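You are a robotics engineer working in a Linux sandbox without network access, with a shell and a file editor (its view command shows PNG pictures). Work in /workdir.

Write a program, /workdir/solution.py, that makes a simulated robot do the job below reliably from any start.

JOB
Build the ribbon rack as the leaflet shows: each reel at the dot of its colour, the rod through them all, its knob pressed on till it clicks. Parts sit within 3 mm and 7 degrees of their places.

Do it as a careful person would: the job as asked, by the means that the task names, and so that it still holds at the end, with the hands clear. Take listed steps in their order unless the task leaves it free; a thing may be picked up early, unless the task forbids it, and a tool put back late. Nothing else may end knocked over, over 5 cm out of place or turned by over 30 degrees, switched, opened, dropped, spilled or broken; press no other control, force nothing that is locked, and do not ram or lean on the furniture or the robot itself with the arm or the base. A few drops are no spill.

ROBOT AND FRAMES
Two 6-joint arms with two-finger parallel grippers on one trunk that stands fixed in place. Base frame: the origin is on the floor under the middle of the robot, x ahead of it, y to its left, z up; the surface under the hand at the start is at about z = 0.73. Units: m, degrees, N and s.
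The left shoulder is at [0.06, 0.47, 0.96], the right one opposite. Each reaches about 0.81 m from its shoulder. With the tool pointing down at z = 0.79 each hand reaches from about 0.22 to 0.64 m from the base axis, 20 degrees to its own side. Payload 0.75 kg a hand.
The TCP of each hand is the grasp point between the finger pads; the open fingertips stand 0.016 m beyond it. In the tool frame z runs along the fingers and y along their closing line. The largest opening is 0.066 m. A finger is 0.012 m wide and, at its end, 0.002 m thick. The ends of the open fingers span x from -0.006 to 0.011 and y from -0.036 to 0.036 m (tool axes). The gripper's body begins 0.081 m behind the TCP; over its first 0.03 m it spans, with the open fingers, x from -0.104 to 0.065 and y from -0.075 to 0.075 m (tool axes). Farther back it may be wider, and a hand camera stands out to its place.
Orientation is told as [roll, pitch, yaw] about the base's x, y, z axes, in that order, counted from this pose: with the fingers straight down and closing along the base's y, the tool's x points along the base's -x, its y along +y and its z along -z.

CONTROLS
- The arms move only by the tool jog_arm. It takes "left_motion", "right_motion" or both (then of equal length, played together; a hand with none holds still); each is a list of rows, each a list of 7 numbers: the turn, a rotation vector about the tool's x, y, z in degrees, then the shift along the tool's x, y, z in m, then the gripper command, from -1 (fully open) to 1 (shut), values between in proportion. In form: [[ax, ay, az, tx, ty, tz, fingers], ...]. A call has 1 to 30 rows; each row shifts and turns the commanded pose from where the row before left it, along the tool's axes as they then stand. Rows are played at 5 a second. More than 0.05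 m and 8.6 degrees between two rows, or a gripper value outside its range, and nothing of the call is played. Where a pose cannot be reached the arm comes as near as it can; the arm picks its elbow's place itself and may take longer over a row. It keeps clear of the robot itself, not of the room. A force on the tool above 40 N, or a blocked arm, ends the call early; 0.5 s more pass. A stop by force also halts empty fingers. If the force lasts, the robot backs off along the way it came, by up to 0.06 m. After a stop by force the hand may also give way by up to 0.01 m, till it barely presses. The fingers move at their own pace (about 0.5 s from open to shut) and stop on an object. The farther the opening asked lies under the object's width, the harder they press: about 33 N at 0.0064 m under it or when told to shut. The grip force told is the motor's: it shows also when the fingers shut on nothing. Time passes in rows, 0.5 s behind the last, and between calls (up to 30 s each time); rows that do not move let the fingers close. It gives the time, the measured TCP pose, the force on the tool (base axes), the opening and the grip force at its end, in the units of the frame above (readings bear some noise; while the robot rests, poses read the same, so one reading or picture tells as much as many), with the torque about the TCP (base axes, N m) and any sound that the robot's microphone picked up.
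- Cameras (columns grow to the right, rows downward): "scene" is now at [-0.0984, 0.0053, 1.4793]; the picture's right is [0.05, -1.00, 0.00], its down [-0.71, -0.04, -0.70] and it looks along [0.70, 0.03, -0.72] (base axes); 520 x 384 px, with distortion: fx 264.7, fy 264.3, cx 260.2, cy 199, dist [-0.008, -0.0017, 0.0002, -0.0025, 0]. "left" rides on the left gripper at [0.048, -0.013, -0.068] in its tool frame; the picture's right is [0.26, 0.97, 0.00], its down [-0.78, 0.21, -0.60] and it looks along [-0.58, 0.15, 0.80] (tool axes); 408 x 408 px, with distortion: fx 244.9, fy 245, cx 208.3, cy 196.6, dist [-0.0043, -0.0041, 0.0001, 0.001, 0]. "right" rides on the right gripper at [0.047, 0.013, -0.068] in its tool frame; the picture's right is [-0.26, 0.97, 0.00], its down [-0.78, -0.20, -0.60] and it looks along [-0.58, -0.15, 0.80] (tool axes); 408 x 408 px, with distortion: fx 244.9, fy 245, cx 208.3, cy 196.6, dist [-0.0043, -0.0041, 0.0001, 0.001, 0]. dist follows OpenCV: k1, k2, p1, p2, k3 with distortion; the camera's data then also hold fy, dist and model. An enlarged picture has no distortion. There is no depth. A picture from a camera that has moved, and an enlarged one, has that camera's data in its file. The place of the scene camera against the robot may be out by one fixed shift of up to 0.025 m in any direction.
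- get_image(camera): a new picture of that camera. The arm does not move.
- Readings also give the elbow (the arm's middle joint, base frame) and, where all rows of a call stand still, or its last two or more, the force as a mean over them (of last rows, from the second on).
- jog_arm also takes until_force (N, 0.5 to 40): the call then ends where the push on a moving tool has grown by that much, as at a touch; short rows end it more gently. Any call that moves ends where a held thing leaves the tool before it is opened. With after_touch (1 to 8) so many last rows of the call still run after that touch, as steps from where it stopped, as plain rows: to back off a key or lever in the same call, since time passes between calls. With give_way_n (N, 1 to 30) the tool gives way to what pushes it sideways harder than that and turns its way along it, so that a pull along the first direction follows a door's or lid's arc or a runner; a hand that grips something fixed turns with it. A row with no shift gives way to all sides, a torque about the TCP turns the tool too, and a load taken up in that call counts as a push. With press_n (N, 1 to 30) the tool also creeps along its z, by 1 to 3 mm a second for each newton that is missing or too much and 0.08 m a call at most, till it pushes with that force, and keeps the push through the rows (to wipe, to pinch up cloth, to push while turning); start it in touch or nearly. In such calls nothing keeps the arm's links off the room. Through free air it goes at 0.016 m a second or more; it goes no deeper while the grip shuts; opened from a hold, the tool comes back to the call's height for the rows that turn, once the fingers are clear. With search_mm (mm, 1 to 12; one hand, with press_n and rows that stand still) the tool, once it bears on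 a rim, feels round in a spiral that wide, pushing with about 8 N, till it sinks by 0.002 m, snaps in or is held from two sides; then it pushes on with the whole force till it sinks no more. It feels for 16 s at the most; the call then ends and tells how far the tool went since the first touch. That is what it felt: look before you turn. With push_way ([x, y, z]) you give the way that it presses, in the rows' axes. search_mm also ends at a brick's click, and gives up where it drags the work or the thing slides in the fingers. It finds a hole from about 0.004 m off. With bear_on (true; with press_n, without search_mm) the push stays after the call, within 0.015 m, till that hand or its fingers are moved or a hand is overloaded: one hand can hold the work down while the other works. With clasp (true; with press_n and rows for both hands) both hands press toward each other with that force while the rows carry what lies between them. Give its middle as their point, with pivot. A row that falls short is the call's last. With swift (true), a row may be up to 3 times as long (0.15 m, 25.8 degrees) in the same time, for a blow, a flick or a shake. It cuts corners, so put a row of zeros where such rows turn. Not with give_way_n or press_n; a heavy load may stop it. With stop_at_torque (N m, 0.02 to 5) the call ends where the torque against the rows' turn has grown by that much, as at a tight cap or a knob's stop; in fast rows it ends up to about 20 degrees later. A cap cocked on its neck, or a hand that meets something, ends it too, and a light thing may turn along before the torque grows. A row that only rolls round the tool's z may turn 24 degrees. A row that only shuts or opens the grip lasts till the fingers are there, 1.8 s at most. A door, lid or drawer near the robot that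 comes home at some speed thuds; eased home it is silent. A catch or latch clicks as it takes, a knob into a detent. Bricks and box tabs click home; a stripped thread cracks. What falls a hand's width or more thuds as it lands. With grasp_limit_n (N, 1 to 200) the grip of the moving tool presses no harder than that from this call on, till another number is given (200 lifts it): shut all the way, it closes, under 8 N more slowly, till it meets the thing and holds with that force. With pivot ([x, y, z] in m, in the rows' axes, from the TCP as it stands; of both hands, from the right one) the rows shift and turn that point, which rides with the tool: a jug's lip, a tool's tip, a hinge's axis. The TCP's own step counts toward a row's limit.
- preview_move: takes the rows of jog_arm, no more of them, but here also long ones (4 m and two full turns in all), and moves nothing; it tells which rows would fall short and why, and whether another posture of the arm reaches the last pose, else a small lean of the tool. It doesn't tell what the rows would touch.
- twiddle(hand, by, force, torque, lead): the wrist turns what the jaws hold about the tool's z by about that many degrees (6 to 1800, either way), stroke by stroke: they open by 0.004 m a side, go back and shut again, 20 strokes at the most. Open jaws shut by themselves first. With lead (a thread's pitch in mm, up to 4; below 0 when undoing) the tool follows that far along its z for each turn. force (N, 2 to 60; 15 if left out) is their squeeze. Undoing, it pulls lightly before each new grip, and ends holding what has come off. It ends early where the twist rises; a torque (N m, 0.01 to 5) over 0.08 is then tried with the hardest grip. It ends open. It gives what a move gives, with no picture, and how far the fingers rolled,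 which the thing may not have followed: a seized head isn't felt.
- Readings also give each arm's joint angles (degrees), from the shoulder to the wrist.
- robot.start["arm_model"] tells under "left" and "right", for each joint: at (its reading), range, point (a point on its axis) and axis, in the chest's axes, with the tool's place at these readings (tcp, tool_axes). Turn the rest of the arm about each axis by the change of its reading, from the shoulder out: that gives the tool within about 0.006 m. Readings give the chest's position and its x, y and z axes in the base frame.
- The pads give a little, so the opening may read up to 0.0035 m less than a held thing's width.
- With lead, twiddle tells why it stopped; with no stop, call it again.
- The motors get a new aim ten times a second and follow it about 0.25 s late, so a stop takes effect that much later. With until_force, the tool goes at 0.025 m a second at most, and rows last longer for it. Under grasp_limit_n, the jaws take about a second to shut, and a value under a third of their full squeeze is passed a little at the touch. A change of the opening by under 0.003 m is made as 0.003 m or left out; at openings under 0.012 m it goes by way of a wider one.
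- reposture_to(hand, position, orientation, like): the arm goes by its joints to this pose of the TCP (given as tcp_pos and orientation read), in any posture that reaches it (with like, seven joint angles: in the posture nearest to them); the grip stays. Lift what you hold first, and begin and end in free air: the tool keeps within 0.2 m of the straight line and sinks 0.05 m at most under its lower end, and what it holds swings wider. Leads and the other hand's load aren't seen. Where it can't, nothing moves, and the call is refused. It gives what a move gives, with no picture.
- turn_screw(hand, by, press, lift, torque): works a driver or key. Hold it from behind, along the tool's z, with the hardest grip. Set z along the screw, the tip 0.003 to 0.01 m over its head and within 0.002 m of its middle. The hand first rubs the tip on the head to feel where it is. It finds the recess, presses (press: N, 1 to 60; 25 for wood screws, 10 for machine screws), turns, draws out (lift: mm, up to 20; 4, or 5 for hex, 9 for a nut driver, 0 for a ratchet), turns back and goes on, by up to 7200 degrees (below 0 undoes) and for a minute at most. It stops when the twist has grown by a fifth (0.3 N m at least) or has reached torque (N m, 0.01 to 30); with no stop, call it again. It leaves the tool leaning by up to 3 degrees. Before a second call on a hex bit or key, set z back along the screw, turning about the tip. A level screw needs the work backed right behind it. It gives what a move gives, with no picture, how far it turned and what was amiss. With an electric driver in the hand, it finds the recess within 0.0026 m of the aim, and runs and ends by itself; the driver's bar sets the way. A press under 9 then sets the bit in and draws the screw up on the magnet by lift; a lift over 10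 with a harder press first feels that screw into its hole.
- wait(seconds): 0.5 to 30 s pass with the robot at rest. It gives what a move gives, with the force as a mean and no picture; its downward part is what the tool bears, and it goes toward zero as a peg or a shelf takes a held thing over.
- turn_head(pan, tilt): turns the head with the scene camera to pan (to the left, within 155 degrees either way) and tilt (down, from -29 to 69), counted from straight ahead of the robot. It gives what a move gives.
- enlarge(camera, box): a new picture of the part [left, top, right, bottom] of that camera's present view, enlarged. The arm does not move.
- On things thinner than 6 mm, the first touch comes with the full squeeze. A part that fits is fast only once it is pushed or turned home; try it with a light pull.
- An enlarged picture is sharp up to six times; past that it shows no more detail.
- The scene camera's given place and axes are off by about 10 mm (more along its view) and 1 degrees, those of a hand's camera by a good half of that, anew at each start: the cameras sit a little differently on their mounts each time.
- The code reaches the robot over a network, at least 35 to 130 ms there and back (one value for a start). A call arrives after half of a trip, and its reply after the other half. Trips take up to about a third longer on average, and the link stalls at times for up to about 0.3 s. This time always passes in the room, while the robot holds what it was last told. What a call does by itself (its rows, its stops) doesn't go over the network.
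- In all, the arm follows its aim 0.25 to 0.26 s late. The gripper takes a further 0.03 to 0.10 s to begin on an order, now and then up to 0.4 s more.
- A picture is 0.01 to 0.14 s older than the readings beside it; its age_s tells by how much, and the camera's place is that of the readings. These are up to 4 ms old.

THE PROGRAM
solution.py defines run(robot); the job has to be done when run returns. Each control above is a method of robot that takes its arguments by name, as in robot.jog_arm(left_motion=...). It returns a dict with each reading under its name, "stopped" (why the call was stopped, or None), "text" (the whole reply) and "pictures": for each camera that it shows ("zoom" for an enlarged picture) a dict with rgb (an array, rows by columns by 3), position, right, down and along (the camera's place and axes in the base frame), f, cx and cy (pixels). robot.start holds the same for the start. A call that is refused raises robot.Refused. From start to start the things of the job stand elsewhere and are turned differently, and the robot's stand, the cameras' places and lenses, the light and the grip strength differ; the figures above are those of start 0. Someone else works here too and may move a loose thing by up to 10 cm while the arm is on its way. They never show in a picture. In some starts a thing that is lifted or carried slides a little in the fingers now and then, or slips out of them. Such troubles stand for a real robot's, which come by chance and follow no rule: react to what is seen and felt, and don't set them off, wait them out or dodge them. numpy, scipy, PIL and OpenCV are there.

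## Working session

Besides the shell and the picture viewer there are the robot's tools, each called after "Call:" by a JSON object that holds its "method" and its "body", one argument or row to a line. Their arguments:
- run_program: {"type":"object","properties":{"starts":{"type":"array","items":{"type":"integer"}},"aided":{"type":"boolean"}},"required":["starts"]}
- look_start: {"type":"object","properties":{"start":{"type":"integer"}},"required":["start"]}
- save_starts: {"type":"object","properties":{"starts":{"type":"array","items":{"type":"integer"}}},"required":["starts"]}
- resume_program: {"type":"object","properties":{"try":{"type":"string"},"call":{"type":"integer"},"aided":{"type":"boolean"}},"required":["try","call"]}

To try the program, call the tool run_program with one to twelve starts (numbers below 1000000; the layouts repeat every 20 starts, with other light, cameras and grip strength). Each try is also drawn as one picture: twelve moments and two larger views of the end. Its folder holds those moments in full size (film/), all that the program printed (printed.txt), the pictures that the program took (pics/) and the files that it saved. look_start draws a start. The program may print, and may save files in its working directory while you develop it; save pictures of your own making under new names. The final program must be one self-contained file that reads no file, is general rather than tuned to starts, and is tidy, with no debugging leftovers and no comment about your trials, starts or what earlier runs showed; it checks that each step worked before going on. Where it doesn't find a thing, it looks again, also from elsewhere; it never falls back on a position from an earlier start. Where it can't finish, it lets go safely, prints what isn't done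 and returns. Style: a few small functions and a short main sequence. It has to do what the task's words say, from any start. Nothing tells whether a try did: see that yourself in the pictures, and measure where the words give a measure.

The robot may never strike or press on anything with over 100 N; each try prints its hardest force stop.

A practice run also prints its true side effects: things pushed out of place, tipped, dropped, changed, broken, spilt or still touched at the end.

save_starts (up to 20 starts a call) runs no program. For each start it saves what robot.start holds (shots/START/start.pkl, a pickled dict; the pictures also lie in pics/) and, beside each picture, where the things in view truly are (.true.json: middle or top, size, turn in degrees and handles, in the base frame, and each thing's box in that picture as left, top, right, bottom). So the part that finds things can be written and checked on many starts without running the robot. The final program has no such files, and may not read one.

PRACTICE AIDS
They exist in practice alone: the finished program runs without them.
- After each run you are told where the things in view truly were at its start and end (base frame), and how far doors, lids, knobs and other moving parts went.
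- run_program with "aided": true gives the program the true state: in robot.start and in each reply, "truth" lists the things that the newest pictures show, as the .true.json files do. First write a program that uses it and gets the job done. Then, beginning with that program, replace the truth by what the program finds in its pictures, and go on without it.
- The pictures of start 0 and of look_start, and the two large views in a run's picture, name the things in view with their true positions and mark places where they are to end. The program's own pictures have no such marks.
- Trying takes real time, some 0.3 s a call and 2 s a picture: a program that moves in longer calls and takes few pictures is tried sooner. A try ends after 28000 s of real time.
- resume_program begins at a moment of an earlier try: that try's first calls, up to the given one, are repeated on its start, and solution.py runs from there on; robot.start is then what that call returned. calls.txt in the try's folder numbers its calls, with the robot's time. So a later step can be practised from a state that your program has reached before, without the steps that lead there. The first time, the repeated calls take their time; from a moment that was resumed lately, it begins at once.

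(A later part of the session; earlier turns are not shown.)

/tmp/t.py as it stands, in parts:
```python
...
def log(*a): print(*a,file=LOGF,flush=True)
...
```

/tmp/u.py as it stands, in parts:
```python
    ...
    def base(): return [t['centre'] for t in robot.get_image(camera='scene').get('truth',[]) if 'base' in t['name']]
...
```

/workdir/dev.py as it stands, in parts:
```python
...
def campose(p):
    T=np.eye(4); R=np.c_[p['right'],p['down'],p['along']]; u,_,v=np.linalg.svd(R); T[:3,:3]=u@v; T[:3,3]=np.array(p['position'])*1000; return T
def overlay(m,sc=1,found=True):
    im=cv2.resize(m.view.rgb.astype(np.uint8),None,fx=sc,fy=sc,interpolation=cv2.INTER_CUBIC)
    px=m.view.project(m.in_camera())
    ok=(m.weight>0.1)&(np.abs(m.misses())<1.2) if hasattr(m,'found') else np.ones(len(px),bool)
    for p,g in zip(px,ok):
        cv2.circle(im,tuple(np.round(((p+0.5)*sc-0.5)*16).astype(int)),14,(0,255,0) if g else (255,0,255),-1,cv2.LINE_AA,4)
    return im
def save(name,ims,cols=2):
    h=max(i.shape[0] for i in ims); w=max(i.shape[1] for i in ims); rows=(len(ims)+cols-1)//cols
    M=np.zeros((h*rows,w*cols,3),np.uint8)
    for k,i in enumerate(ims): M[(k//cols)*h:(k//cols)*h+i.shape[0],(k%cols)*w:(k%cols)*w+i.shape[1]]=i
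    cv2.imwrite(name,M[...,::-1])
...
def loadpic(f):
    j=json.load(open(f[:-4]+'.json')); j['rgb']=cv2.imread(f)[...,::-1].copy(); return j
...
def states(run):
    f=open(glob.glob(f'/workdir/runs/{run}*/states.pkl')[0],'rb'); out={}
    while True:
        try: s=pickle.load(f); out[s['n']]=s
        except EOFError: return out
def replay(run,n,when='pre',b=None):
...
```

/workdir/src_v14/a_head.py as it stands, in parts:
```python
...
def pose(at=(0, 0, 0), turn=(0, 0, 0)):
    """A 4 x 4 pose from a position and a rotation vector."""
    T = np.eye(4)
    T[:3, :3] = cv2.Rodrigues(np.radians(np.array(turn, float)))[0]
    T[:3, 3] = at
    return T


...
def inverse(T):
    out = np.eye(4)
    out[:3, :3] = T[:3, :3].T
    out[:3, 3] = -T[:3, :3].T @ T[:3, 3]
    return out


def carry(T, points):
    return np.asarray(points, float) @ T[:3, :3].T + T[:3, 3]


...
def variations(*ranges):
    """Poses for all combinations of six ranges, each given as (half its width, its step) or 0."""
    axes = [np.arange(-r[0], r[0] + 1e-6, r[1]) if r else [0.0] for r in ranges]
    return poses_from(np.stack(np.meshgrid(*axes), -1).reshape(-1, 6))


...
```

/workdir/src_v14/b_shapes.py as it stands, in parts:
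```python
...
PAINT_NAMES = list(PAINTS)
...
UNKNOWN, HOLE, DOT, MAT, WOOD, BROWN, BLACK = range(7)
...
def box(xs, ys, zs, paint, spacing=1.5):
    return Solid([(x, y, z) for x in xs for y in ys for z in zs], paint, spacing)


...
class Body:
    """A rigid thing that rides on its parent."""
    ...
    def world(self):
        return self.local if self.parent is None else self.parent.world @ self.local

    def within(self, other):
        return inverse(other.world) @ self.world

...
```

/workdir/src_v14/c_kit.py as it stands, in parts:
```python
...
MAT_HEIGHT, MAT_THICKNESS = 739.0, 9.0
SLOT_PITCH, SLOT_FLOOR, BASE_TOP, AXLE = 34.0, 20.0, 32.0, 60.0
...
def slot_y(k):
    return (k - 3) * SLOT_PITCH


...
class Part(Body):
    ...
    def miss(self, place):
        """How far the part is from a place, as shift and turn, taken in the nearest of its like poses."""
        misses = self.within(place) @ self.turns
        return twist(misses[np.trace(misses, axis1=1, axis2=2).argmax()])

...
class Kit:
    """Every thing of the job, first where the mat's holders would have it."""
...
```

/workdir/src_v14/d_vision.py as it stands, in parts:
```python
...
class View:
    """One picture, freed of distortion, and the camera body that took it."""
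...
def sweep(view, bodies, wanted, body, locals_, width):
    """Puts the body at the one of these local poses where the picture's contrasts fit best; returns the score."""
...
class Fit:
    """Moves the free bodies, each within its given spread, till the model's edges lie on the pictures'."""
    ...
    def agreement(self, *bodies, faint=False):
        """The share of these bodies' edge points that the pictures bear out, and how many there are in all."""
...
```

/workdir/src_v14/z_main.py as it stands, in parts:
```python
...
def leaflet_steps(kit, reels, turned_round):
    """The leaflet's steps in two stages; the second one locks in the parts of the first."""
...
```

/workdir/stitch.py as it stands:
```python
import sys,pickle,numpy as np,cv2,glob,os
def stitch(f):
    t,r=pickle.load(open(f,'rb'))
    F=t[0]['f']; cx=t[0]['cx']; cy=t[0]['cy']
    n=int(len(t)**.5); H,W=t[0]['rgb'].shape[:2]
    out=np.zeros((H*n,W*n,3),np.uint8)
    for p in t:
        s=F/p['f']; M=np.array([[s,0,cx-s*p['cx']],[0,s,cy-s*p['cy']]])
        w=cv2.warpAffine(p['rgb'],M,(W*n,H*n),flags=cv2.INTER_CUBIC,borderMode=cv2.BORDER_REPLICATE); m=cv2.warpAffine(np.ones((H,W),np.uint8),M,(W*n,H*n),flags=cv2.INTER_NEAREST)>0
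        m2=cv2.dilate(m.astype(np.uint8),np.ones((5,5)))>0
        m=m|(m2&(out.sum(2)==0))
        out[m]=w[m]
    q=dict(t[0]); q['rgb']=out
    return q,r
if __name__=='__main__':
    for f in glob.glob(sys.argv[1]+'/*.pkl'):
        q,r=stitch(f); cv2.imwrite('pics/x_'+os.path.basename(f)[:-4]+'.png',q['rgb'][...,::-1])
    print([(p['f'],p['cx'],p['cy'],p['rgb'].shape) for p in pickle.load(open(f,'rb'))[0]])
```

```bash
cd /workdir && cat dev.py | head -80; ls runs/077_start613/pics | tail -24; cat $(ls runs/077_start613/pics/*.json | tail -1); echo; head -c 700 $(ls shots/300/pics/*scene*.true.json | head -1); echo; cat src/f_eyes.py
```

```text
import sys,pickle,glob,os
for f in sorted(glob.glob('/workdir/src/[a-z]_*.py')): exec(compile(open(f).read(),f,'exec'))
from stitch import stitch
DBG=[]
def campose(p):
    T=np.eye(4); R=np.c_[p['right'],p['down'],p['along']]; u,_,v=np.linalg.svd(R); T[:3,:3]=u@v; T[:3,3]=np.array(p['position'])*1000; return T
def overlay(m,sc=1,found=True):
    im=cv2.resize(m.view.rgb.astype(np.uint8),None,fx=sc,fy=sc,interpolation=cv2.INTER_CUBIC)
    px=m.view.project(m.in_camera())
    ok=(m.weight>0.1)&(np.abs(m.misses())<1.2) if hasattr(m,'found') else np.ones(len(px),bool)
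    for p,g in zip(px,ok):
        cv2.circle(im,tuple(np.round(((p+0.5)*sc-0.5)*16).astype(int)),14,(0,255,0) if g else (255,0,255),-1,cv2.LINE_AA,4)
    return im
def save(name,ims,cols=2):
    h=max(i.shape[0] for i in ims); w=max(i.shape[1] for i in ims); rows=(len(ims)+cols-1)//cols
    M=np.zeros((h*rows,w*cols,3),np.uint8)
    for k,i in enumerate(ims): M[(k//cols)*h:(k//cols)*h+i.shape[0],(k%cols)*w:(k%cols)*w+i.shape[1]]=i
    cv2.imwrite(name,M[...,::-1])
np.set_printoptions(precision=2,suppress=True,linewidth=170)
def plot(series,w=520,h=170,title=''):
    """series: list of (x,y,colour,line)"""
    im=np.full((h,w,3),255,np.uint8)
    xs=np.concatenate([np.asarray(s[0],float) for s in series]); ys=np.concatenate([np.asarray(s[1],float) for s in series])
    x0,x1,y0,y1=np.nanmin(xs),np.nanmax(xs),np.nanmin(ys),np.nanmax(ys)
    P=lambda x,y:(int(45+(x-x0)/(x1-x0+1e-9)*(w-55)),int(h-18-(y-y0)/(y1-y0+1e-9)*(h-28)))
    if y0<0<y1: cv2.line(im,P(x0,0),P(x1,0),(200,200,200))
    if x0<0<x1: cv2.line(im,P(0,y0),P(0,y1),(200,200,200))
    for x,y,c,l in series:
        p=[P(a,b) for a,b in zip(x,y) if np.isfinite(b)]
        if l: cv2.polylines(im,[np.array(p)],False,c,1,cv2.LINE_AA)
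        else:
            for q in p: cv2.circle(im,q,2,c,-1)
    for t,q in (('%.2f'%y1,(0,12)),('%.2f'%y0,(0,h-18)),('%.1f'%x0,(45,h-3)),('%.1f'%x1,(w-45,h-3)),(title,(w//2,12))): cv2.putText(im,t,q,0,0.38,(0,0,0))
    cv2.rectangle(im,(0,0),(w-1,h-1),(180,180,180)); return im
import json,re
def loadpic(f):
    j=json.load(open(f[:-4]+'.json')); j['rgb']=cv2.imread(f)[...,::-1].copy(); return j
class Fake:
    def __init__(s,n=0): s.start=pickle.load(open('/workdir/shots/%d/start.pkl'%n,'rb'))
    def enlarge(s,camera,box):
        p=s.start['pictures'][camera]; v=View(p,None); k=408/(box[2]-box[0])
        rgb=cv2.resize(v.rgb[box[1]:box[3],box[0]:box[2]],(408,408),interpolation=cv2.INTER_CUBIC).clip(0,255)
        return dict(pictures=dict(zoom=dict(rgb=rgb,f=v.f*k,cx=(p['cx']-box[0]+0.5)*k-0.5,cy=(p['cy']-box[1]+0.5)*k-0.5)))
    def wait(s,**k): return s.start
    def get_image(s,camera): return s.start
def every(b): return [b.kit.table]+b.kit.things+[x for a in b.arms for x in a.bodies+a.limbs]+[b.head]+[x for a in b.arms for x in (a.camera,a.grasp)]+[b.kit.leaflet]
OLD='unknown mat wood slot white brown steel black hole dot red pink yellow green blue purple'.split()
@cache
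def states(run):
    f=open(glob.glob(f'/workdir/runs/{run}*/states.pkl')[0],'rb'); out={}
    while True:
        try: s=pickle.load(f); out[s['n']]=s
        except EOFError: return out
def replay(run,n,when='pre',b=None):
    s=states(run)[n]; b=b or Bench(Fake()); E=every(b); old=len(E)-1>len(s['pre'])
    if old: E.remove(b.kit.holders)
    else:
        b.lost=[E[k] for k in s['lost']]
        for a,e in zip(b.arms,s['errors']): a.errors=e.copy()
    for x,T,p,ps in zip(E,s[when],s['parent'],s['paints']):
        x.local=T.copy(); x.parent=E[p] if p>=0 else None
        if len(ps)==len(x.solids) and x.name!='knob':
            for so,q in zip(x.solids,ps): so.paint=PAINT_NAMES.index(OLD[q]) if old else q
    for a,h in zip(b.arms,s['held']): a.held=E[h] if h>=0 else None
    fs=sorted(glob.glob(glob.glob(f'/workdir/runs/{run}*')[0]+'/pics/*.png'),key=lambda f:int(re.findall(r'\d+',os.path.basename(f))[0]))
    first=[k for k,f in enumerate(fs[:8]) if 'left' in f and 'right' in fs[k+1] and 'scene' in fs[k+2]][0]
    cams={c.name:c for c in (b.head,b.left.camera,b.right.camera)}
    b.views=[View(loadpic(fs[first+s['pic']+k]),cams[c]) for k,c in enumerate(s['cams'])]
    return b,(b.left if s['arm']=='left' else b.right),{E[k]:v for k,v in s['free'].items()},s
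973_zoom.json
973_zoom.png
980_right.json
980_right.png
981_zoom.json
981_zoom.png
982_zoom.json
982_zoom.png
983_zoom.json
983_zoom.png
989_right.json
989_right.png
990_zoom.json
990_zoom.png
991_zoom.json
991_zoom.png
992_zoom.json
992_zoom.png
995_right.json
995_right.png
996_zoom.json
996_zoom.png
999_left.json
999_left.png
{"position": [0.4947, 0.2348, 0.9202], "right": [0.9252, 0.3471, -0.153], "down": [0.3155, -0.4805, 0.8183], "along": [0.2105, -0.8054, -0.5541], "f": 244.9, "cx": 208.3, "cy": 196.6, "fy": 245.0, "dist": [-0.0043, -0.0041, 0.0001, 0.001, 0], "model": "radial", "age_s": 0.015}
{"time_s": 0.0, "things": [{"name": "ribbon rack base", "centre": [0.581, 0.029, 0.759], "size": [0.25, 0.124, 0.04], "yaw": -94.0, "tilt": 0, "foot_top_z": [0.739, 0.778], "box": [237, 193, 309, 231]}, {"name": "rack end", "centre": [0.402, -0.253, 0.766], "size": [0.006, 0.116, 0.054], "yaw": -90.0, "tilt": 0, "foot_top_z": [0.739, 0.793], "box": [355, 242, 365, 276]}, {"name": "rack end", "centre": [0.401, -0.343, 0.766], "size": [0.006, 0.116, 0.054], "yaw": -90.0, "tilt": 0, "foot_top_z": [0.739, 0.793], "box": [383, 245, 396, 280]}, {"name": "rack divider", "centre": [0.567, -0.204, 0.766], "size": [0.006, 0.044, 0.054], "yaw": -90.0, "tilt": 0, "foot_top_z": [0.739, 0.793], "box": [33
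# ---------------------------------------------------------------- looking

# How far a body may have shifted and turned along its own axes since it was last seen.
RESTING, SLIDING = [1.5, 1.5, 1.5, 1, 1, 1], [1.5, 1.5, 0, 0, 0, 0.7]
IN_HAND, STEADY = [1.5, 0.4, 1.5, 1, 2, 1], [0.5, 0.5, 0.5, 0.1, 0.1, 0.1]


class Bench:
    """The robot, the kit and what is known of where everything is."""

    def __init__(self, robot):
        self.kit = Kit()
        reading = robot.wait(seconds=0.5)
        self.left, self.right = self.arms = Arm(robot, 'left', 1, reading), Arm(robot, 'right', -1, reading)
        self.left.mate, self.right.mate = self.right, self.left
        self.head = Camera(robot, 'scene')
        self.trunk = Body('trunk', [box((-200, 165), (-560, 560), (700, 835), 'unknown', 500)])
        self.views, self.lost = [], []

    @property
    def things(self):
        return [thing for thing in self.kit.things if thing not in self.lost]

    @property
    def bodies(self):
        arms = [body for arm in self.arms for body in arm.bodies + arm.limbs]
        return [self.kit.table, self.kit.leaflet] + self.things + arms

    def surroundings(self, *but):
        return Bulk([body for body in [self.trunk, self.kit.table, self.kit.leaflet] + self.things if body not in but])

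    def find_mat(self):
        """Sweeps the head's picture for the laid-out mat, from several heights; returns whether it was found."""
        kit, view, tries = self.kit, self.head.view(), []
        bodies, laid_out = [self.trunk, kit.table] + kit.things, [kit.mat, kit.holders] + kit.parts
        free, middle = {kit.mat: [20, 20, 0, 0, 0, 3], self.head: [3, 3, 10, 1, 1, 1]}, pose((430, 0, MAT_HEIGHT))
        for height in range(-60, 61, 20):
            restore(free, (middle, raised(self.head.given, height)))
            for shifts, turns, width in ((200, 8), (8, 4), 4), ((16, 2), (3, 1), 2):
                slides = kit.mat.local @ variations(shifts, shifts, 0, 0, 0, turns)
                sweep(view, bodies, laid_out, kit.mat, slides, width)
            fit = Fit([view], bodies, free, laid_out, (7, 4, 3))
            tries.append((fit.agreement()[0], [body.local for body in free]))
        share, best = max(tries, key=lambda t: t[0])
        restore(free, best)
        return share > 0.45

    def find_base(self):
        """Sweeps a closer picture for the base; returns whether it was found."""
        base, before = self.kit.base, self.kit.base.local
        rack = [thing for thing in self.things if thing.rides_on(base)]
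        view = self.head.close_view(base.world[:3, 3], 650)
        Fit([view], self.bodies, {self.head: [1, 1, 1, 0.2, 0.2, 0.2]}, [self.kit.mat, self.kit.holders], (7, 4, 3))
        for shifts, turns, width in ((120, 5), (36, 4), 4), ((12, 1.5), (6, 1), 2.5):
            sweep(view, self.bodies, rack, base, base.local @ variations(shifts, shifts, 0, 0, 0, turns), width)
        share, total = Fit([view], self.bodies, {base: [5, 5, 0, 0, 0, 3]}, rack, (7, 4, 3)).agreement(base)
        if share < 0.65 or total < 40:
            base.local = before
        return base.local is not before

    def find_leaflet(self):
        """Sweeps for the leaflet behind the mat; unless it is found, it counts as standing right at the mat's edge."""
        leaflet, nearest = self.kit.leaflet, self.kit.leaflet.local
        view, leaflet.local = self.head.close_view(leaflet.world[:3, 3], 750), pose(55 * X) @ nearest
        for ranges, width in (((72, 6), (160, 8), (20, 2)), 4), (((12, 2), (16, 2), (3, 1)), 2.5):
            slides = leaflet.local @ variations(*ranges[:2], 0, 0, 0, ranges[2])
            sweep(view, self.bodies, [leaflet], leaflet, slides, width)
        if Fit([view], self.bodies, {leaflet: [5, 5, 0, 0, 0, 3]}, [leaflet], (7, 4, 3)).agreement()[0] < 0.4:
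            leaflet.local = nearest

    def calibrate(self, arm, shots):
        """Finds how the hand's camera sits from (view, fingers) pairs; returns whether the last two bear it out."""
        walls = [box((-900, 900), (-900, 900), (300, 310), 'white', 500),
                 box((-310, -300), (-900, 900), (-900, 900), 'white', 500)]
        backdrop, camera = [Body('backdrop', walls, arm.hand)], arm.camera
        shifted, tries = variations((18, 2), (18, 2), (18, 2), 0, 0, 0) @ camera.given, []
        for (view, fingers), width in product(shots, (9, 5)):
            camera.local = camera.given
            sweep(view, fingers + backdrop, fingers, camera, shifted, width)
            Fit([view], fingers + backdrop, {camera: [6, 6, 6, 0.5, 0.5, 0.5]}, fingers)
            score = sum(sweep(v, f + backdrop, f, camera, camera.local[None], 2) for v, f in shots)
            tries.append((score, camera.local))
        camera.local = max(tries, key=lambda t: t[0])[1]
        fits = [Fit([v], f + backdrop, {camera: [1, 1, 1, 0.2, 0.2, 0.2]}, f, (3,)) for v, f in shots[-2:]]
        return all(fit.agreement()[0] > 0.8 for fit in fits)

    def look(self, arm, free={}, closely=()):
        """Fits the hand and the free things to a new picture and to close views, given as (camera, point, width)."""
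        view, spread = arm.camera.view(), arm.spread()
        if spread[3:].max() > 1.5:
            turns = arm.camera.local @ variations(0, 0, 0, (10, 1), (10, 1), (6, 2)) @ inverse(arm.camera.local)
            sweep(view, self.bodies, self.things, arm.hand, arm.hand.local @ turns, 5)
        self.views = [view] + [camera.close_view(point, width) for camera, point, width in closely]
        carriers = {arm.hand: spread, **{camera.parent or camera: STEADY for camera, _, _ in closely}}
        Fit(self.views, self.bodies, carriers, [thing for thing in self.things if thing is not arm.held], (12, 7))
        carriers[arm.hand] = np.minimum(spread, 2)
        fit = Fit(self.views, self.bodies, {**carriers, **free}, self.things, (7, 4, 3))
        for body in free:
            fit = self.regain(fit, {**carriers, **free}, body, arm.held if body is arm.grasp else body)
        if fit.agreement()[0] > 0.5:
            arm.learn(fit.covariance[:6, :6])
            self.trunk.local = between(self.left.stand, self.right.stand, 0.5)
        else:
            arm.reckon()
        return fit

    def regain(self, fit, free, body, thing):
        """Sweeps for a thing that fits badly and may have slid, at rest or in the fingers; returns the best fit."""
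        share, total = fit.agreement(thing)
        if share > 0.45 or total < 20:
            return fit
        if body is thing:
            at = pose(carry(body.local, body.middle))
            slides = at @ variations((15, 1.5), (15, 1.5), 0, 0, 0, (12, 1.5)) @ inverse(at) @ body.local
        else:
            slides = variations((12, 1.5), 0, (12, 1.5), 0, (30, 2), 0) @ body.local
        before = [b.local for b in free]
        tries = [(max(share + 0.2, 0.5), fit, before)]
        for view in self.views:
            sweep(view, self.bodies, [thing], body, slides, 3)
            fit = Fit(self.views, self.bodies, free, self.things, (7, 4, 3))
            share, found = fit.agreement(thing)
            tries.append((share * min(1, 1.5 * found / total), fit, [b.local for b in free]))
            restore(free, before)
        _, fit, best = max(tries, key=lambda t: t[0])
        restore(free, best)
        return fit

    def check(self, arm, free, closely=()):
        """Looks, and raises Missing if the base or another of the free things is not there."""
        before = [body.local for body in free]
        fit = self.look(arm, free, closely)
        for thing in self.things:
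            if thing in free and fit.denies(thing):
                restore(free, before)
                raise Missing(thing)
        return fit


def restore(bodies, locals_):
    for body, local in zip(bodies, locals_):
        body.local = local


def sunk(poses, points):
    """How far these points, at each of these poses in the mat's frame, would lie under the mat or the table."""
    at = points @ np.swapaxes(poses[..., :3, :3], -1, -2) + poses[..., None, :3, 3]
    beside = (np.abs(at[..., :2]) > (163, 438)).any(-1)
    return np.maximum(0, (-at[..., 2] - MAT_THICKNESS * beside).max(-1))


def likely_poses(part, skin, sightings, guesses):
    """The poses of a part that the sightings bear out best, from the guesses, random hints and their turnings."""
    to_middle, back = pose(part.middle), pose(-part.middle)
    faces = poses_from(np.c_[np.zeros((24, 3)), Rotation.create_group('O').as_rotvec(degrees=True)])

    def support(poses, points):
        depth = sunk(inverse(part.parent.world) @ poses, skin[:60, :3])
        return sum(sighting.support(skin[:points], poses) for sighting in sightings) - np.maximum(depth - 4, 0) / 10

    def climb(poses):
        for scale in np.geomspace(6, 0.5, 14):
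            steps = RANDOM.normal(size=(len(poses), 24, 6)) * (RANDOM.random((len(poses), 24, 6)) < 0.6)
            steps[:, 0] = 0
            steps *= scale * np.r_[1, 1, 1, np.full(3, 130 / part.size)]
            tries = poses[:, None] @ to_middle @ poses_from(steps.reshape(-1, 6)).reshape(-1, 24, 4, 4) @ back
            scores = support(tries.reshape(-1, 4, 4), int(150 + 150 / scale)).reshape(-1, 24)
            poses = tries[np.arange(len(poses)), scores.argmax(1)]
        return poses[np.argsort(-support(poses, 2000))]

    yaws = poses_from(np.outer(RANDOM.uniform(0, 360, 4000), np.eye(6)[5]))
    leans = poses_from(np.outer(np.maximum(RANDOM.uniform(-45, 45, 4000), 0), np.eye(6)[3]))
    seeds = np.vstack([sighting.hints(skin, yaws @ leans @ faces[RANDOM.integers(24, size=4000)])
                       for sighting in sightings])
    poses = climb(np.vstack([guesses, distinct(part, seeds[np.argsort(-support(seeds, 60))[:600]], 40)]))
    for _ in range(2):
        turnings = distinct(part, poses, 2)[:, None] @ to_middle @ faces @ back
        poses = climb(distinct(part, np.vstack([poses[:12], *turnings]), 40))
    return distinct(part, climb(poses[:12]), 6)


def distinct(part, poses, most):
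    """The first of these poses, leaving out those that look like an earlier one."""
    kept = poses[:1]
    for T in poses[1:]:
        misses = (np.linalg.inv(kept) @ T)[:, None] @ part.turns
        alike = (np.trace(misses, axis1=2, axis2=3) > 3.9) & (np.linalg.norm(misses[..., :3, 3], axis=2) < 10)
        if not alike.any():
            kept = np.vstack([kept, [T]])
        if len(kept) == most:
            break
    return kept


def best_fit(bench, part, skin, sightings, poses):
    """Fits the part's edges from each of these poses and keeps the best; returns how sure that is, from 0 to 1."""
    bulk, others, tries = Bulk([part], part.world), bench.surroundings(part), []
    for T in poses:
        part.local = inverse(part.parent.world) @ T
        for reaches in (12, 7), (7, 4, 3):
            fit = Fit(bench.views, bench.bodies + [part], {part: [4, 4, 4, 10, 10, 10]}, [part], reaches)
        share, total = fit.agreement(faint=True)
        sunk_or_afloat = max(0, sunk(part.local, part.corners) - 1, bulk.gap(part.world, others, 30) - 4)
        sureness = share * total / (total + 30) - sunk_or_afloat / 10
        support = sum(sighting.support(skin, part.world[None])[0] for sighting in sightings[-6:])
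        tries.append((sureness + support / 4, sureness * (support > 0.3), part.local))
    _, sureness, part.local = max(tries, key=lambda t: t[0])
    part.local = raised(part.local, sunk(part.local, part.corners))
    return sureness
```

```bash
cd /workdir && for d in runs/076_*; do echo $d; grep "^put.*'reel'" $d/log.txt | sed -E 's/.*array\(\[([^]]*)\].*/\1/' | awk -F, '{printf "  (%s,%s)", $1, $2} END {print ""}'; done; cat exp/debug.py | head -120
```

```text
runs/076_start544
  ( 0.6, -1.3)  ( 0.8,  0.7)  (-0.6, -0.1)  ( 0.6, -0.2)  ( 0.5, -0.6)  ( 0.6, -0.6)
runs/076_start545
  (-0.1,  0.4)  (-0.1,  0.0)  (-0.6, -0.2)  ( 0.6,  0.6)  (-0.4, -0.3)  ( 0.4, -0.9)
runs/076_start546
  (-0.9,  0.3)  ( 0.3, -0.8)  (-0.6, -2.0)  (-0.6, -1.1)  (-0.1,  0.4)  (-0.6,  0.1)  (-0.7,  0.4)  (-0.8, -0.9)
runs/076_start547
  (-1.0,  0.5)  (-0.9,  0.4)  (-0.9, -0.4)  (-0.8,  0.3)  ( 0.3, -1.1)  (-0.8, -0.3)  (-0.3, -0.3)  (-0.9,  1.2)
runs/076_start548
  ( 0.7, -1.2)  (-0.7,  2.0)  (-0.9, -0.3)  ( 0.1,  0.1)  ( 0.7, -1.6)  (-0.2, -1.1)  ( 0.7, -0.8)
runs/076_start549
  ( 0.7, -0.2)  (-0.9, -2.0)  ( 0.4,  0.5)  ( 0.0, -0.8)  ( 0.3,  0.0)  ( 0.3, -0.3)
runs/076_start550
  ( 0.8,  0.6)  (-0.8,  0.4)  ( 0.8, -0.7)  ( 0.8, -0.8)  ( 0.5, -0.2)  ( 0.3, -0.5)
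runs/076_start551
  (-0.3, -1.5)  ( 0.8,  0.3)  (-0.9,  2.0)  (-0.4,  0.2)  (-0.9,  0.7)  (-0.9, -1.7)  ( 0.8, -0.9)  ( 0.1,  0.3)
runs/076_start552
  (-1.0, -0.9)  (-0.7, -0.7)  (-0.9,  0.5)  (-0.8,  0.4)  (-0.8, -0.9)  ( 0.0, -0.4)
runs/076_start559
  (-1.0, -1.1)  (-0.0, -0.9)  ( 0.2,  0.2)  ( 0.7, -0.5)  ( 0.7, -1.2)  (-0.4, -0.8)
runs/076_start561
  (-0.9, -0.2)  (-0.9, -0.8)  ( 0.5, -0.9)  ( 0.7,  0.2)  ( 0.8, -1.6)  (-0.4,  0.9)
runs/076_start563
  (-0.7,  0.1)  (-0.4,  0.2)  ( 0.1, -1.0)  ( 0.9,  2.5)  ( 1.0,  0.8)  ( 0.8,  1.0)  ( 0.5,  0.2)  ( 0.4,  0.5)  (-0.6,  0.8)  ( 1.0, -0.5)

# ---- debugging wrappers (practice only)
import sys,time,pickle,traceback
PICS=[0]; STATES=open('states.pkl','wb'); JOGS=open('jogs.pkl','wb'); LAST=[None]; FINDS=open('finds.pkl','wb')
def every(b): return [b.kit.table]+b.kit.things+[x for a in b.arms for x in a.bodies+a.limbs]+[b.head]+[x for a in b.arms for x in (a.camera,a.grasp)]+[b.kit.leaflet]
np.set_printoptions(precision=1,suppress=True,linewidth=220,floatmode='fixed')
SHOT=[0]; CALLS=[0]; LOGF=open('log.txt','w'); T0=time.time()
def log(*a): print(*a,file=LOGF,flush=True)
def shot(name,fit,sc=1.25):
    ims=[]
    for m in fit.marks:
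        v=m.view; k=sc*408/max(v.size)
        im=cv2.resize(v.rgb.clip(0,255).astype(np.uint8),None,fx=k,fy=k,interpolation=cv2.INTER_CUBIC)
        px=v.project(m.in_camera()); ok=(m.weight>0.1)&(np.abs(m.misses())<1.2)
        for p,g in zip(px,ok): cv2.circle(im,tuple(np.round(((p+0.5)*k-0.5)*16).astype(int)),13,(0,255,0) if g else (255,0,255),-1,cv2.LINE_AA,4)
        ims.append(cv2.copyMakeBorder(im,0,max(0,510-im.shape[0]),0,0,0)[:510])
    if ims: cv2.imwrite('s%03d_%s.jpg'%(SHOT[0],name),np.hstack(ims)[...,::-1],[cv2.IMWRITE_JPEG_QUALITY,85])
class Counting:
    def __init__(s,r): s.r=r; s.start=r.start; s.Refused=r.Refused
    def __getattr__(s,n):
        def f(**k):
            CALLS[0]+=1; r=getattr(s.r,n)(**k)
            PICS[0]+=len(r.get('pictures',()))
            if r.get('truth'): LAST[0]=r['truth']
            extra=[l for l in r['text'].split('\n') if n in('jog_arm','wait') and not l.startswith(('t:','left_','right_','chest','head','stops so far','left joints','right joints'))and 'joints allow' not in l]
            if extra and any(e.strip() for e in extra): log('   TEXT',CALLS[0],' | '.join(extra)[:300])
            return r
        return f
_jog=jog
def jog(aims,**kw):
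    before={a.name:(a.q.copy(),a.aim.copy()) for a in aims}
    r=_jog(aims,**kw); who=[sys._getframe(k).f_code.co_name for k in range(1,6) ]
    pickle.dump(dict(c=CALLS[0],t=r['t'],who=who,arms={a.name:dict(q0=before[a.name][0],aim0=before[a.name][1],rows=np.array(v),q=a.q.copy(),mate=a.mate.q.copy(),force=r[a.name+'_wrist_force'],held=a.held and a.held.name,opening=a.opening) for a,v in aims.items()}),JOGS); JOGS.flush()
    if len(aims)==2: log('   both c%d'%CALLS[0],r['left_wrist_force'],r['right_wrist_force'],r.get('heard'),r['stopped'])
    return r
_look=Bench.look
def look(self,arm,free={},*a,**k):
    before={b:b.local.copy() for b in [arm.hand,*free]}
    E=every(self); pre=[b.local.copy() for b in E]; pic=PICS[0]; spread=arm.spread()
    fit=_look(self,arm,free,*a,**k)
    pickle.dump(dict(n=SHOT[0]+1,pic=pic,arm=arm.name,pre=pre,post=[b.local.copy() for b in E],parent=[E.index(b.parent) if b.parent else -1 for b in E],spread=spread,lost=[E.index(b) for b in self.lost],
        errors=[x.errors.copy() for x in self.arms],free={E.index(b):v for b,v in free.items()},cams=[v.camera.name for v in self.views],paints=[[s.paint for s in b.solids] for b in E],held=[E.index(x.held) if x.held else -1 for x in self.arms]),STATES); STATES.flush()
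    SHOT[0]+=1; fr=sys._getframe(1); job=None
    while fr.f_code.co_name in('look','check'):
        if isinstance(fr.f_locals.get('self'),Delivery): job=fr.f_locals['self']
        fr=fr.f_back
    who=fr.f_code.co_name
    s='  s%03d c%d %s %s %.2f'%(SHOT[0],CALLS[0],who,arm.name[0],fit.agreement()[0])
    for b,T in before.items():
        t=twist(inverse(T)@b.local); shown=arm.held if b is arm.grasp else b
        s+=' | %s %.1f/%.1f'%(b.name,np.linalg.norm(t[:3]),np.linalg.norm(t[3:]))
        if b is not arm.hand and shown is not None: s+=' (%.2f %d)'%fit.agreement(shown)
    if job: s+=' miss %s'%np.r_[job.miss(),job.part.miss(job.place)[3:]]
    log(s); shot(who,fit); return fit
Bench.look=look
def traced(name,say,owner=None):
    f=getattr(owner,name) if owner else globals()[name]
    def g(*a,**k):
        try: r=f(*a,**k)
        except (Stuck,Missing) as e:
            log('!!',name,'c%d %ds'%(CALLS[0],time.time()-T0),type(e).__name__,e); raise
        s=say(r,*a)
        if s is not None: log(name,'c%d %ds'%(CALLS[0],time.time()-T0),s)
        return r
    if owner: setattr(owner,name,g)
    else: globals()[name]=g
def where(p): return '%s %s'%(p.parent.name,twist(p.local))
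traced('plan',lambda w,b,p,*a:'%s cost %.1f'%(p.name,w.cost)+' %s tilt %d across %d at %s -> %s'%(w.arm.name,np.degrees(np.arccos(-w.grip.pose[2,2])),w.grip.across,w.grip.pose[:3,3],where(w.place)))
traced('grasp',lambda r,b,p,w:'%s open %.1f grip err %s'%(p.name,w.arm.opening,twist(inverse(p.world@w.turn@w.grip.pose)@w.arm.hand.world)))
traced('put',lambda r,b,a,pl:'%s base %s'%([(p.name,p.miss(pl)) for p in b.kit.parts if p.sits(pl,10,30)],twist(b.kit.base.local)[[0,1,5]]))
traced('colour_costs',lambda r,b,spots,m:' '.join('%s%.2f/%.2f'%(PAINT_NAMES[COLOURS[c[COLOURS].argmin()]][:2],c[COLOURS].min(),c[WOOD]) for c in r))
traced('match_reels',lambda r,b:'%s %s'%([b.kit.reels.index(x) for x in r[0]],r[1]))
traced('draw_base',lambda r,b:None)
traced('find_base',lambda r,b:'%s %s'%(r,twist(b.kit.base.local)[[0,1,5]]),Bench)
traced('find_leaflet',lambda r,b:'%s'%twist(b.kit.leaflet.local)[[0,1,5]],Bench)
traced('find_mat',lambda r,b:'%s %s'%(r,twist(b.kit.mat.local)[[0,1,5]]),Bench)
traced('calibrate',lambda r,b,a,v:'%s %s'%(r,a.camera.local[:3,3]),Bench)
traced('press_home',lambda r,b:'ok %s'%where(b.kit.knob))
traced('inspect',lambda r,*a:'ok')
traced('set_aside',lambda r,*a:'ok')
traced('locate_part',lambda r,b,p:'%s %s world middle %s'%(p.name,where(p),carry(p.world,p.middle)))
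traced('work',lambda r,*a:'ok')
def truth(name):
    return [(t.get('name'),t.get('middle'),t.get('turn')) for t in LAST[0] or () if name in str(t.get('name'))]
_confirm=best_fit
def best_fit(bench,part,skin,sightings,poses):
    r=_confirm(bench,part,skin,sightings,poses); T=part.local
    fit=Fit(bench.views,bench.bodies+[part],{part:[.01]*6},[part],(3,)); part.local=T
    SHOT[0]+=1; shot('confirm',fit); log('  s%03d confirm %ds %.2f (%.2f %d) %s'%(SHOT[0],time.time()-T0,r,*fit.agreement(),where(part)),carry(part.world,part.middle)); pickle.dump(dict(n=SHOT[0],truth=LAST[0],part=every(bench).index(part),ok=r,local=part.local),FINDS); FINDS.flush(); return r
_run=run
def run(robot):
    try: _run(Counting(robot))
    except Exception: log(traceback.format_exc()); raise
    log('END c%d %ds'%(CALLS[0],time.time()-T0))
```

```bash
cd /workdir && cat > t81.py <<'E'
"""final misses of the parts in debug runs, from the last inspection's fit"""
from dev import *
rows=[]
for d in sorted(sum((glob.glob('/workdir/runs/%s_*'%r) for r in sys.argv[1:]),[])):
    run=os.path.basename(d); S=states(run); n=max(S); b,arm,free,s=replay(run,n,'post'); kit=b.kit
    turned_round='True' in [l for l in open(d+'/log.txt') if l.startswith('match_reels')][0]
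    sg=-1 if turned_round else 1
    R=sorted((r.within(kit.base) for r in kit.reels),key=lambda T:T[1,3])
    e=np.array([T[:3,3]-(0,slot_y(k+.5),AXLE) for k,T in enumerate(R)])
    lean=[np.degrees(np.arccos(abs(T[1,1]))) for T in R]
    P=sorted((r.within(kit.base) for r in kit.ends+kit.dividers),key=lambda T:T[1,3])
    pe=np.array([carry(T,(0,0,27))-(0,slot_y(k),47) for k,T in enumerate(P)])
    print(run[4:],'reel y',e[:,1]*sg if sg>0 else -e[::-1,1],'max %.1f lean %.1f'%(np.linalg.norm(e,axis=1).max(),max(lean)),'plate max %.1f'%np.linalg.norm(pe,axis=1).max(),
      'rod',kit.rod.within(kit.base)[:3,3]*(1,sg,1),'knob',kit.knob.within(kit.base)[:3,3]*(1,sg,1),'rails',[np.round(r.within(kit.base)[:3,3],1).tolist() for r in kit.rails])
E
python3 t81.py 076 069 066 2>&1 | cut -c1-260
```

```text
start200 reel y [ 1.3   1.3  -0.48 -0.9   0.1   0.23] max 1.5 lean 0.6 plate max 0.9 rod [ 0.56 -1.31 59.88] knob [  0.14 116.79  59.55] rails [[50.7, -0.2, 48.2], [-49.1, -0.7, 48.0]]
start503 reel y [ 1.59  0.17 -1.27 -1.17 -0.2  -0.39] max 1.8 lean 2.2 plate max 1.0 rod [-0.03 -1.21 60.09] knob [  0.4  116.49  59.18] rails [[48.9, 0.4, 48.5], [-49.7, 0.5, 48.0]]
start512 reel y [ 1.5  -0.1  -0.17  1.39 -0.99  1.25] max 1.6 lean 0.4 plate max 0.6 rod [ 0.24 -1.39 59.62] knob [ -0.33 116.74  59.35] rails [[50.3, -0.3, 48.3], [-49.2, -1.0, 47.7]]
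start513 reel y [ 1.35  1.54  0.01  0.66 -0.81 -0.39] max 1.6 lean 0.9 plate max 0.6 rod [ 0.23 -1.24 60.5 ] knob [  0.72 116.67  59.52] rails [[50.1, 0.6, 48.4], [-49.8, -0.2, 47.4]]
start514 reel y [ 0.79 -0.11 -0.33 -0.73 -0.1   0.25] max 1.1 lean 1.1 plate max 0.7 rod [ 0.05 -0.91 59.2 ] knob [  0.7  116.98  59.29] rails [[50.4, 1.5, 48.3], [-48.8, -0.4, 47.9]]
start515 reel y [ 1.05  2.41 -1.33 -0.44  0.45 -0.43] max 2.6 lean 1.0 plate max 0.6 rod [-0.38 -1.25 60.14] knob [  0.02 116.75  59.36] rails [[50.7, 0.2, 48.0], [-49.3, 0.6, 47.8]]
start516 reel y [ 0.63  0.51 -1.04  0.54  0.97 -1.6 ] max 1.8 lean 0.5 plate max 0.8 rod [ 0.71 -1.17 60.18] knob [  0.88 116.79  59.3 ] rails [[50.2, 0.9, 48.0], [-49.1, 0.7, 48.0]]
start517 reel y [ 0.19 -0.08 -0.07 -0.21  0.24  0.64] max 1.1 lean 1.7 plate max 0.9 rod [ 0.78 -1.41 59.73] knob [  0.41 116.68  59.4 ] rails [[50.3, 0.0, 48.2], [-48.8, -1.6, 48.2]]
start518 reel y [ 1.42 -0.02  0.03  0.48  0.46  0.76] max 1.4 lean 0.6 plate max 1.4 rod [ 0.38 -1.39 59.71] knob [  0.27 116.8   59.44] rails [[50.2, 0.2, 48.6], [-48.6, -1.0, 48.0]]
start519 reel y [-0.54  0.23  1.28  1.21  1.51  0.53] max 1.5 lean 0.8 plate max 0.8 rod [ 0.2  -0.86 59.42] knob [ -0.34 117.13  59.44] rails [[50.1, -0.4, 48.7], [-48.4, -1.3, 47.8]]
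start56 reel y [ 1.55  0.14 -0.62 -1.4  -0.01 -0.07] max 1.9 lean 0.5 plate max 1.2 rod [ 0.66 -1.48 60.08] knob [  0.78 116.5   59.76] rails [[49.9, -0.5, 48.5], [-48.5, 1.0, 47.9]]
start75 reel y [ 1.31  0.08  1.31 -0.29 -0.77  0.45] max 1.5 lean 0.6 plate max 1.2 rod [ 0.26 -0.91 60.  ] knob [  1.19 117.17  59.34] rails [[51.2, 0.7, 48.3], [-50.2, 0.6, 47.9]]
start520 reel y [ 1.4  -0.29 -0.42  0.35  0.73 -0.03] max 1.6 lean 0.4 plate max 0.8 rod [ 0.54 -1.44 59.73] knob [  0.56 116.7   59.55] rails [[50.4, 0.7, 48.2], [-49.5, -1.4, 47.9]]
start521 reel y [ 2.14  1.2   0.56  0.31 -0.11 -0.79] max 2.2 lean 1.4 plate max 0.9 rod [ 0.4  -1.21 59.81] knob [  0.68 116.78  59.42] rails [[50.6, 0.2, 48.2], [-49.2, -0.3, 47.9]]
start522 reel y [ 1.38 -0.77 -1.03  0.35  0.71  0.46] max 1.6 lean 0.4 plate max 0.6 rod [ 0.29 -1.38 59.71] knob [  1.  116.7  59.3] rails [[49.8, -0.7, 48.4], [-49.0, -0.3, 48.0]]
start523 reel y [ 2.19 -0.95 -0.1  -0.86 -0.86 -1.21] max 2.3 lean 1.8 plate max 0.6 rod [-0.61 -0.96 59.58] knob [ -0.4  116.61  59.26] rails [[49.1, 0.2, 47.9], [-51.0, -0.0, 47.8]]
start524 reel y [ 1.36  0.75 -0.3  -1.05 -1.49  0.27] max 1.6 lean 0.7 plate max 0.6 rod [-0.72 -2.03 59.83] knob [ -0.34 115.98  59.24] rails [[50.1, -0.4, 47.9], [-49.1, 0.4, 48.0]]
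start525 reel y [ 0.87 -0.33  1.44 -1.41 -0.49 -0.03] max 1.7 lean 0.6 plate max 0.6 rod [ 0.41 -1.27 59.85] knob [ -0.26 116.84  59.25] rails [[49.0, -1.2, 48.4], [-50.0, -0.1, 48.1]]
start526 reel y [ 0.53 -0.1  -0.41  0.52 -1.11  0.1 ] max 1.2 lean 1.7 plate max 0.8 rod [ 0.27 -1.72 59.68] knob [  0.89 116.19  59.51] rails [[49.4, -0.7, 48.5], [-48.7, 0.5, 48.0]]
start527 reel y [ 0.81  0.3  -1.56 -1.13  1.46 -0.3 ] max 1.7 lean 1.2 plate max 0.9 rod [ 0.61 -0.76 59.81] knob [  0.31 117.27  59.36] rails [[50.4, 0.0, 48.4], [-49.1, 0.6, 48.1]]
start528 reel y [ 1.13  1.74  0.2  -0.86 -0.83  0.36] max 1.8 lean 3.2 plate max 0.6 rod [ 0.18 -1.46 60.29] knob [  0.35 116.65  59.59] rails [[49.8, 0.3, 48.4], [-49.8, 1.3, 47.6]]
start529 reel y [ 2.27 -1.35  0.6   0.66  0.02 -0.53] max 2.4 lean 0.8 plate max 0.7 rod [ 1.44 -1.43 59.36] knob [ -0.02 116.57  59.33] rails [[49.4, 0.1, 48.3], [-49.9, 0.2, 47.9]]
start530 reel y [ 0.14 -0.44 -0.78  0.35 -0.19 -1.3 ] max 1.5 lean 0.3 plate max 0.5 rod [-0.13 -1.05 60.13] knob [ -0.75 117.07  59.41] rails [[49.0, 0.4, 48.1], [-49.8, 1.6, 48.0]]
start531 reel y [ 1.48 -0.27 -0.27 -0.72 -1.51  0.39] max 1.6 lean 0.5 plate max 0.7 rod [-0.03 -0.86 59.89] knob [ -0.15 117.07  59.26] rails [[49.8, 0.9, 48.4], [-49.1, 0.2, 48.0]]
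start544 reel y [ 0.22  0.85  0.11 -0.3  -0.33 -0.47] max 1.1 lean 0.4 plate max 0.8 rod [ 0.51 -2.11 59.67] knob [ -0.3  115.84  59.23] rails [[50.0, 0.6, 48.4], [-49.8, 0.1, 47.8]]
start545 reel y [ 1.85 -0.34 -0.79  0.6  -0.35 -1.02] max 2.0 lean 0.6 plate max 1.0 rod [ 0.12 -0.77 59.89] knob [ -0.1  117.08  59.48] rails [[49.9, -0.1, 48.1], [-49.5, -0.2, 47.9]]
start546 reel y [ 0.69 -0.46 -0.1   0.5   0.58 -0.94] max 1.2 lean 3.3 plate max 1.1 rod [-0.53 -1.19 60.  ] knob [  1.36 116.87  59.45] rails [[50.3, 0.6, 48.2], [-49.0, 1.1, 48.0]]
start547 reel y [ 1.94 -0.28 -1.21 -0.3  -0.32  1.28] max 2.1 lean 1.4 plate max 0.7 rod [ 0.38 -0.88 59.85] knob [ -0.12 117.    59.61] rails [[49.6, 0.3, 48.4], [-48.6, 1.2, 47.9]]
start548 reel y [ 2.31 -0.35 -0.75 -1.45 -1.05 -0.69] max 2.4 lean 0.6 plate max 0.7 rod [ 0.67 -1.62 59.36] knob [  0.64 116.6   59.4 ] rails [[49.7, 1.3, 48.2], [-50.2, -1.1, 47.9]]
start549 reel y [ 0.13 -1.75 -0.9  -0.87  0.13 -0.44] max 2.0 lean 0.4 plate max 0.7 rod [ 0.45 -1.69 59.59] knob [  0.6  116.15  59.58] rails [[50.2, -1.0, 48.6], [-48.9, -0.2, 47.8]]
start550 reel y [ 1.5   0.51 -0.71 -0.99 -0.08 -0.56] max 1.7 lean 0.3 plate max 0.9 rod [-0.57 -1.25 59.86] knob [  0.02 116.75  59.51] rails [[49.4, -0.1, 48.5], [-49.3, 0.8, 48.0]]
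start551 reel y [ 2.06  1.24  0.53 -1.18  0.31 -1.18] max 2.2 lean 1.4 plate max 0.7 rod [ 1.11 -0.6  60.91] knob [  0.82 117.21  59.25] rails [[50.1, 0.9, 48.2], [-48.6, 0.8, 48.1]]
start552 reel y [ 0.85 -0.7   0.54  0.56 -0.72 -0.3 ] max 1.2 lean 0.4 plate max 0.9 rod [ 0.94 -1.12 60.55] knob [  1.13 116.75  59.25] rails [[50.3, -0.5, 48.3], [-49.2, 0.2, 48.0]]
start559 reel y [ 1.12  1.11  0.91 -0.12  1.81  1.16] max 2.0 lean 0.5 plate max 0.4 rod [-0.01 -1.58 59.22] knob [ -0.85 116.18  59.27] rails [[49.5, 0.1, 48.2], [-50.5, 0.7, 48.0]]
start561 reel y [-0.14  1.32 -0.12  1.01  0.75 -0.28] max 1.5 lean 0.7 plate max 0.7 rod [ 0.36 -1.32 60.2 ] knob [ -1.19 116.71  59.44] rails [[49.6, 1.2, 48.2], [-49.5, -0.8, 47.9]]
start563 reel y [-0.4  -1.22 -0.42 -0.85 -2.09 -0.33] max 2.3 lean 0.9 plate max 0.8 rod [-0.41 -1.74 58.93] knob [  0.23 116.32  59.3 ] rails [[50.4, 0.8, 47.9], [-48.6, 1.1, 48.0]]
```

```bash
cd /workdir && cat > t82.py <<'E'
"""final misses of the parts in clean runs, fitted to the last inspection's three pictures"""
from dev import *
from multiprocessing import Pool
BASES={600:(535,15,-89),601:(459,-9,90),602:(479,-2,-89),603:(515,-135,89),610:(478,-12,-89),613:(525,-49,-89),614:(476,-39,-90),
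615:(524,-40,-89),616:(478,-38,-89),617:(486,54,-90),618:(482,-4,-90),619:(531,74,95)}
def one(n):
    d=glob.glob('/workdir/runs/077_start%d'%n)[0]
    fs=sorted(glob.glob(d+'/pics/*.png'),key=lambda f:int(re.findall(r'\d+',os.path.basename(f))[0]))[-3:]
    x,y,yaw=BASES[n]; rev=yaw>0; sg=-1 if rev else 1; kit=Kit()
    kit.base.parent=None; kit.base.local=pose((x,y,MAT_HEIGHT),(0,0,yaw+90-180*rev))
    for reel,c in zip(kit.reels,('purple','red','green','yellow','blue','pink')[::sg]):
        for s in reel.solids:
            if s.paint==DOT: s.paint=PAINT_NAMES.index(c)
    for s in kit.base.solids:
        if s.paint==DOT: s.paint=WOOD
    steps=sum(leaflet_steps(kit,kit.reels,rev),[])
    for s in steps: s.part.parent,s.part.local=kit.base,s.goal.local.copy()
    mat=Body('mat',[box((-400,400),(-400,400),(-9,0),'mat',500)],kit.base); rack=[kit.base]+kit.parts; bodies=[mat]+rack
    views=[]
    for f in fs:
        p=loadpic(f); cam=Body('cam',(),None,campose(p)); v=View(p,cam); views.append(v)
        at=pose(kit.base.world[:3,3]+50*Z)
        for sh,st,w in (40,4,7),(8,1,3): sweep(v,bodies,rack,cam,at@variations((sh,st),(sh,st),0,0,0,(6,2) if sh>10 else (2,1))@inverse(at)@cam.local,w)
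        Fit([v],bodies,{cam:[15,15,15,4,4,4]},rack,(12,7,7,4,3))
    fit=Fit(views,bodies,{**{v.camera:[3,3,3,1,1,1] for v in views},**{p:[3,3,3,3,3,3] for p in kit.parts}},rack,(7,4,3,3))
    save('pics/final_%d.png'%n,[overlay(m,1) for m in fit.marks],3)
    e=np.array([s.part.miss(s.goal) for s in steps if s.part.name=='reel'])[::sg]
    pl=np.array([carry(s.part.within(s.goal),(0,0,27))-(0,0,27) for s in steps[:7]])
    turn=max(np.linalg.norm(s.part.miss(s.goal)[3::2]) for s in steps)
    return '%d fit %.2f reel y %s max %.1f | plate %.1f | turn %.1f | rod %s knob %s rails %s'%(n,fit.agreement()[0],e[:,1]*sg,np.linalg.norm(e[:,:3],axis=1).max(),np.linalg.norm(pl,axis=1).max(),turn,
        kit.rod.local[:3,3]*(1,sg,1),kit.knob.local[:3,3]*(1,sg,1),[round(float(np.linalg.norm(s.part.miss(s.goal)[:3])),1) for s in steps[-2:]])
with Pool(4) as P: print('\n'.join(P.map(one,BASES)))
E
OMP_NUM_THREADS=1 python3 t82.py 2>&1 | tail -20 | cut -c1-220
```

```text
600 fit 0.79 reel y [ 0.75  0.61 -0.45  0.3   1.28 -0.07] max 1.5 | plate 1.0 | turn 1.3 | rod [-0.67 -1.31 59.1 ] knob [ -0.65 116.52  59.47] rails [1.2, 2.0]
601 fit 0.71 reel y [ 0.48  0.4   0.82 -1.22 -1.78  0.41] max 2.0 | plate 1.3 | turn 1.3 | rod [ 0.34 -1.21 59.08] knob [ -0.24 116.6   59.47] rails [1.6, 1.8]
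602 fit 0.81 reel y [ 0.26 -0.49  0.01 -0.62 -0.13  0.33] max 1.2 | plate 0.7 | turn 0.9 | rod [-0.13 -1.36 59.49] knob [ -0.27 116.39  59.16] rails [1.3, 1.9]
603 fit 0.50 reel y [ 2.36 -0.51  0.07  0.58 -0.1  -0.26] max 3.0 | plate 1.3 | turn 3.2 | rod [ 0.14 -1.49 60.01] knob [ -3.93 114.69  62.77] rails [0.8, 0.9]
610 fit 0.80 reel y [ 0.77 -0.37  1.79 -0.14  0.9  -0.24] max 2.1 | plate 1.3 | turn 1.8 | rod [-0.49 -1.08 59.5 ] knob [ -0.77 116.77  59.42] rails [1.3, 0.5]
613 fit 0.82 reel y [ 2.6   0.82 -0.01  0.    0.11 -0.09] max 2.8 | plate 0.8 | turn 0.9 | rod [-0.09 -0.61 59.38] knob [  0.33 117.05  59.43] rails [1.4, 0.4]
614 fit 0.81 reel y [ 2.15 -0.11  0.38  0.23  0.41 -1.26] max 2.3 | plate 0.8 | turn 1.2 | rod [-0.32 -1.4  59.25] knob [ -0.43 116.27  59.26] rails [1.3, 1.2]
615 fit 0.81 reel y [ 1.45  0.27 -0.73  1.15 -0.21 -0.04] max 1.5 | plate 0.8 | turn 1.4 | rod [-0.06 -1.34 59.32] knob [ -0.52 116.33  59.36] rails [1.8, 0.2]
616 fit 0.64 reel y [ 1.53 -0.03 -1.43 -1.37 -1.18 -0.71] max 1.7 | plate 1.8 | turn 1.4 | rod [-0.11 -0.57 59.16] knob [ -0.29 117.09  58.98] rails [0.6, 1.1]
617 fit 0.82 reel y [0.12 0.61 0.09 0.01 0.26 0.56] max 1.1 | plate 0.9 | turn 2.0 | rod [-0.54 -1.71 59.49] knob [ -0.9  115.98  59.35] rails [1.4, 1.1]
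618 fit 0.80 reel y [-0.2   0.58 -0.4  -0.89  1.83  0.35] max 1.9 | plate 1.0 | turn 1.3 | rod [ 0.54 -1.34 59.94] knob [  1.25 116.25  59.44] rails [1.3, 0.4]
619 fit 0.70 reel y [ 1.03 -0.09  0.57 -0.1   0.52  0.7 ] max 1.2 | plate 2.7 | turn 1.8 | rod [-0.54 -1.05 58.98] knob [ -1.27 116.47  59.49] rails [1.7, 0.9]
```

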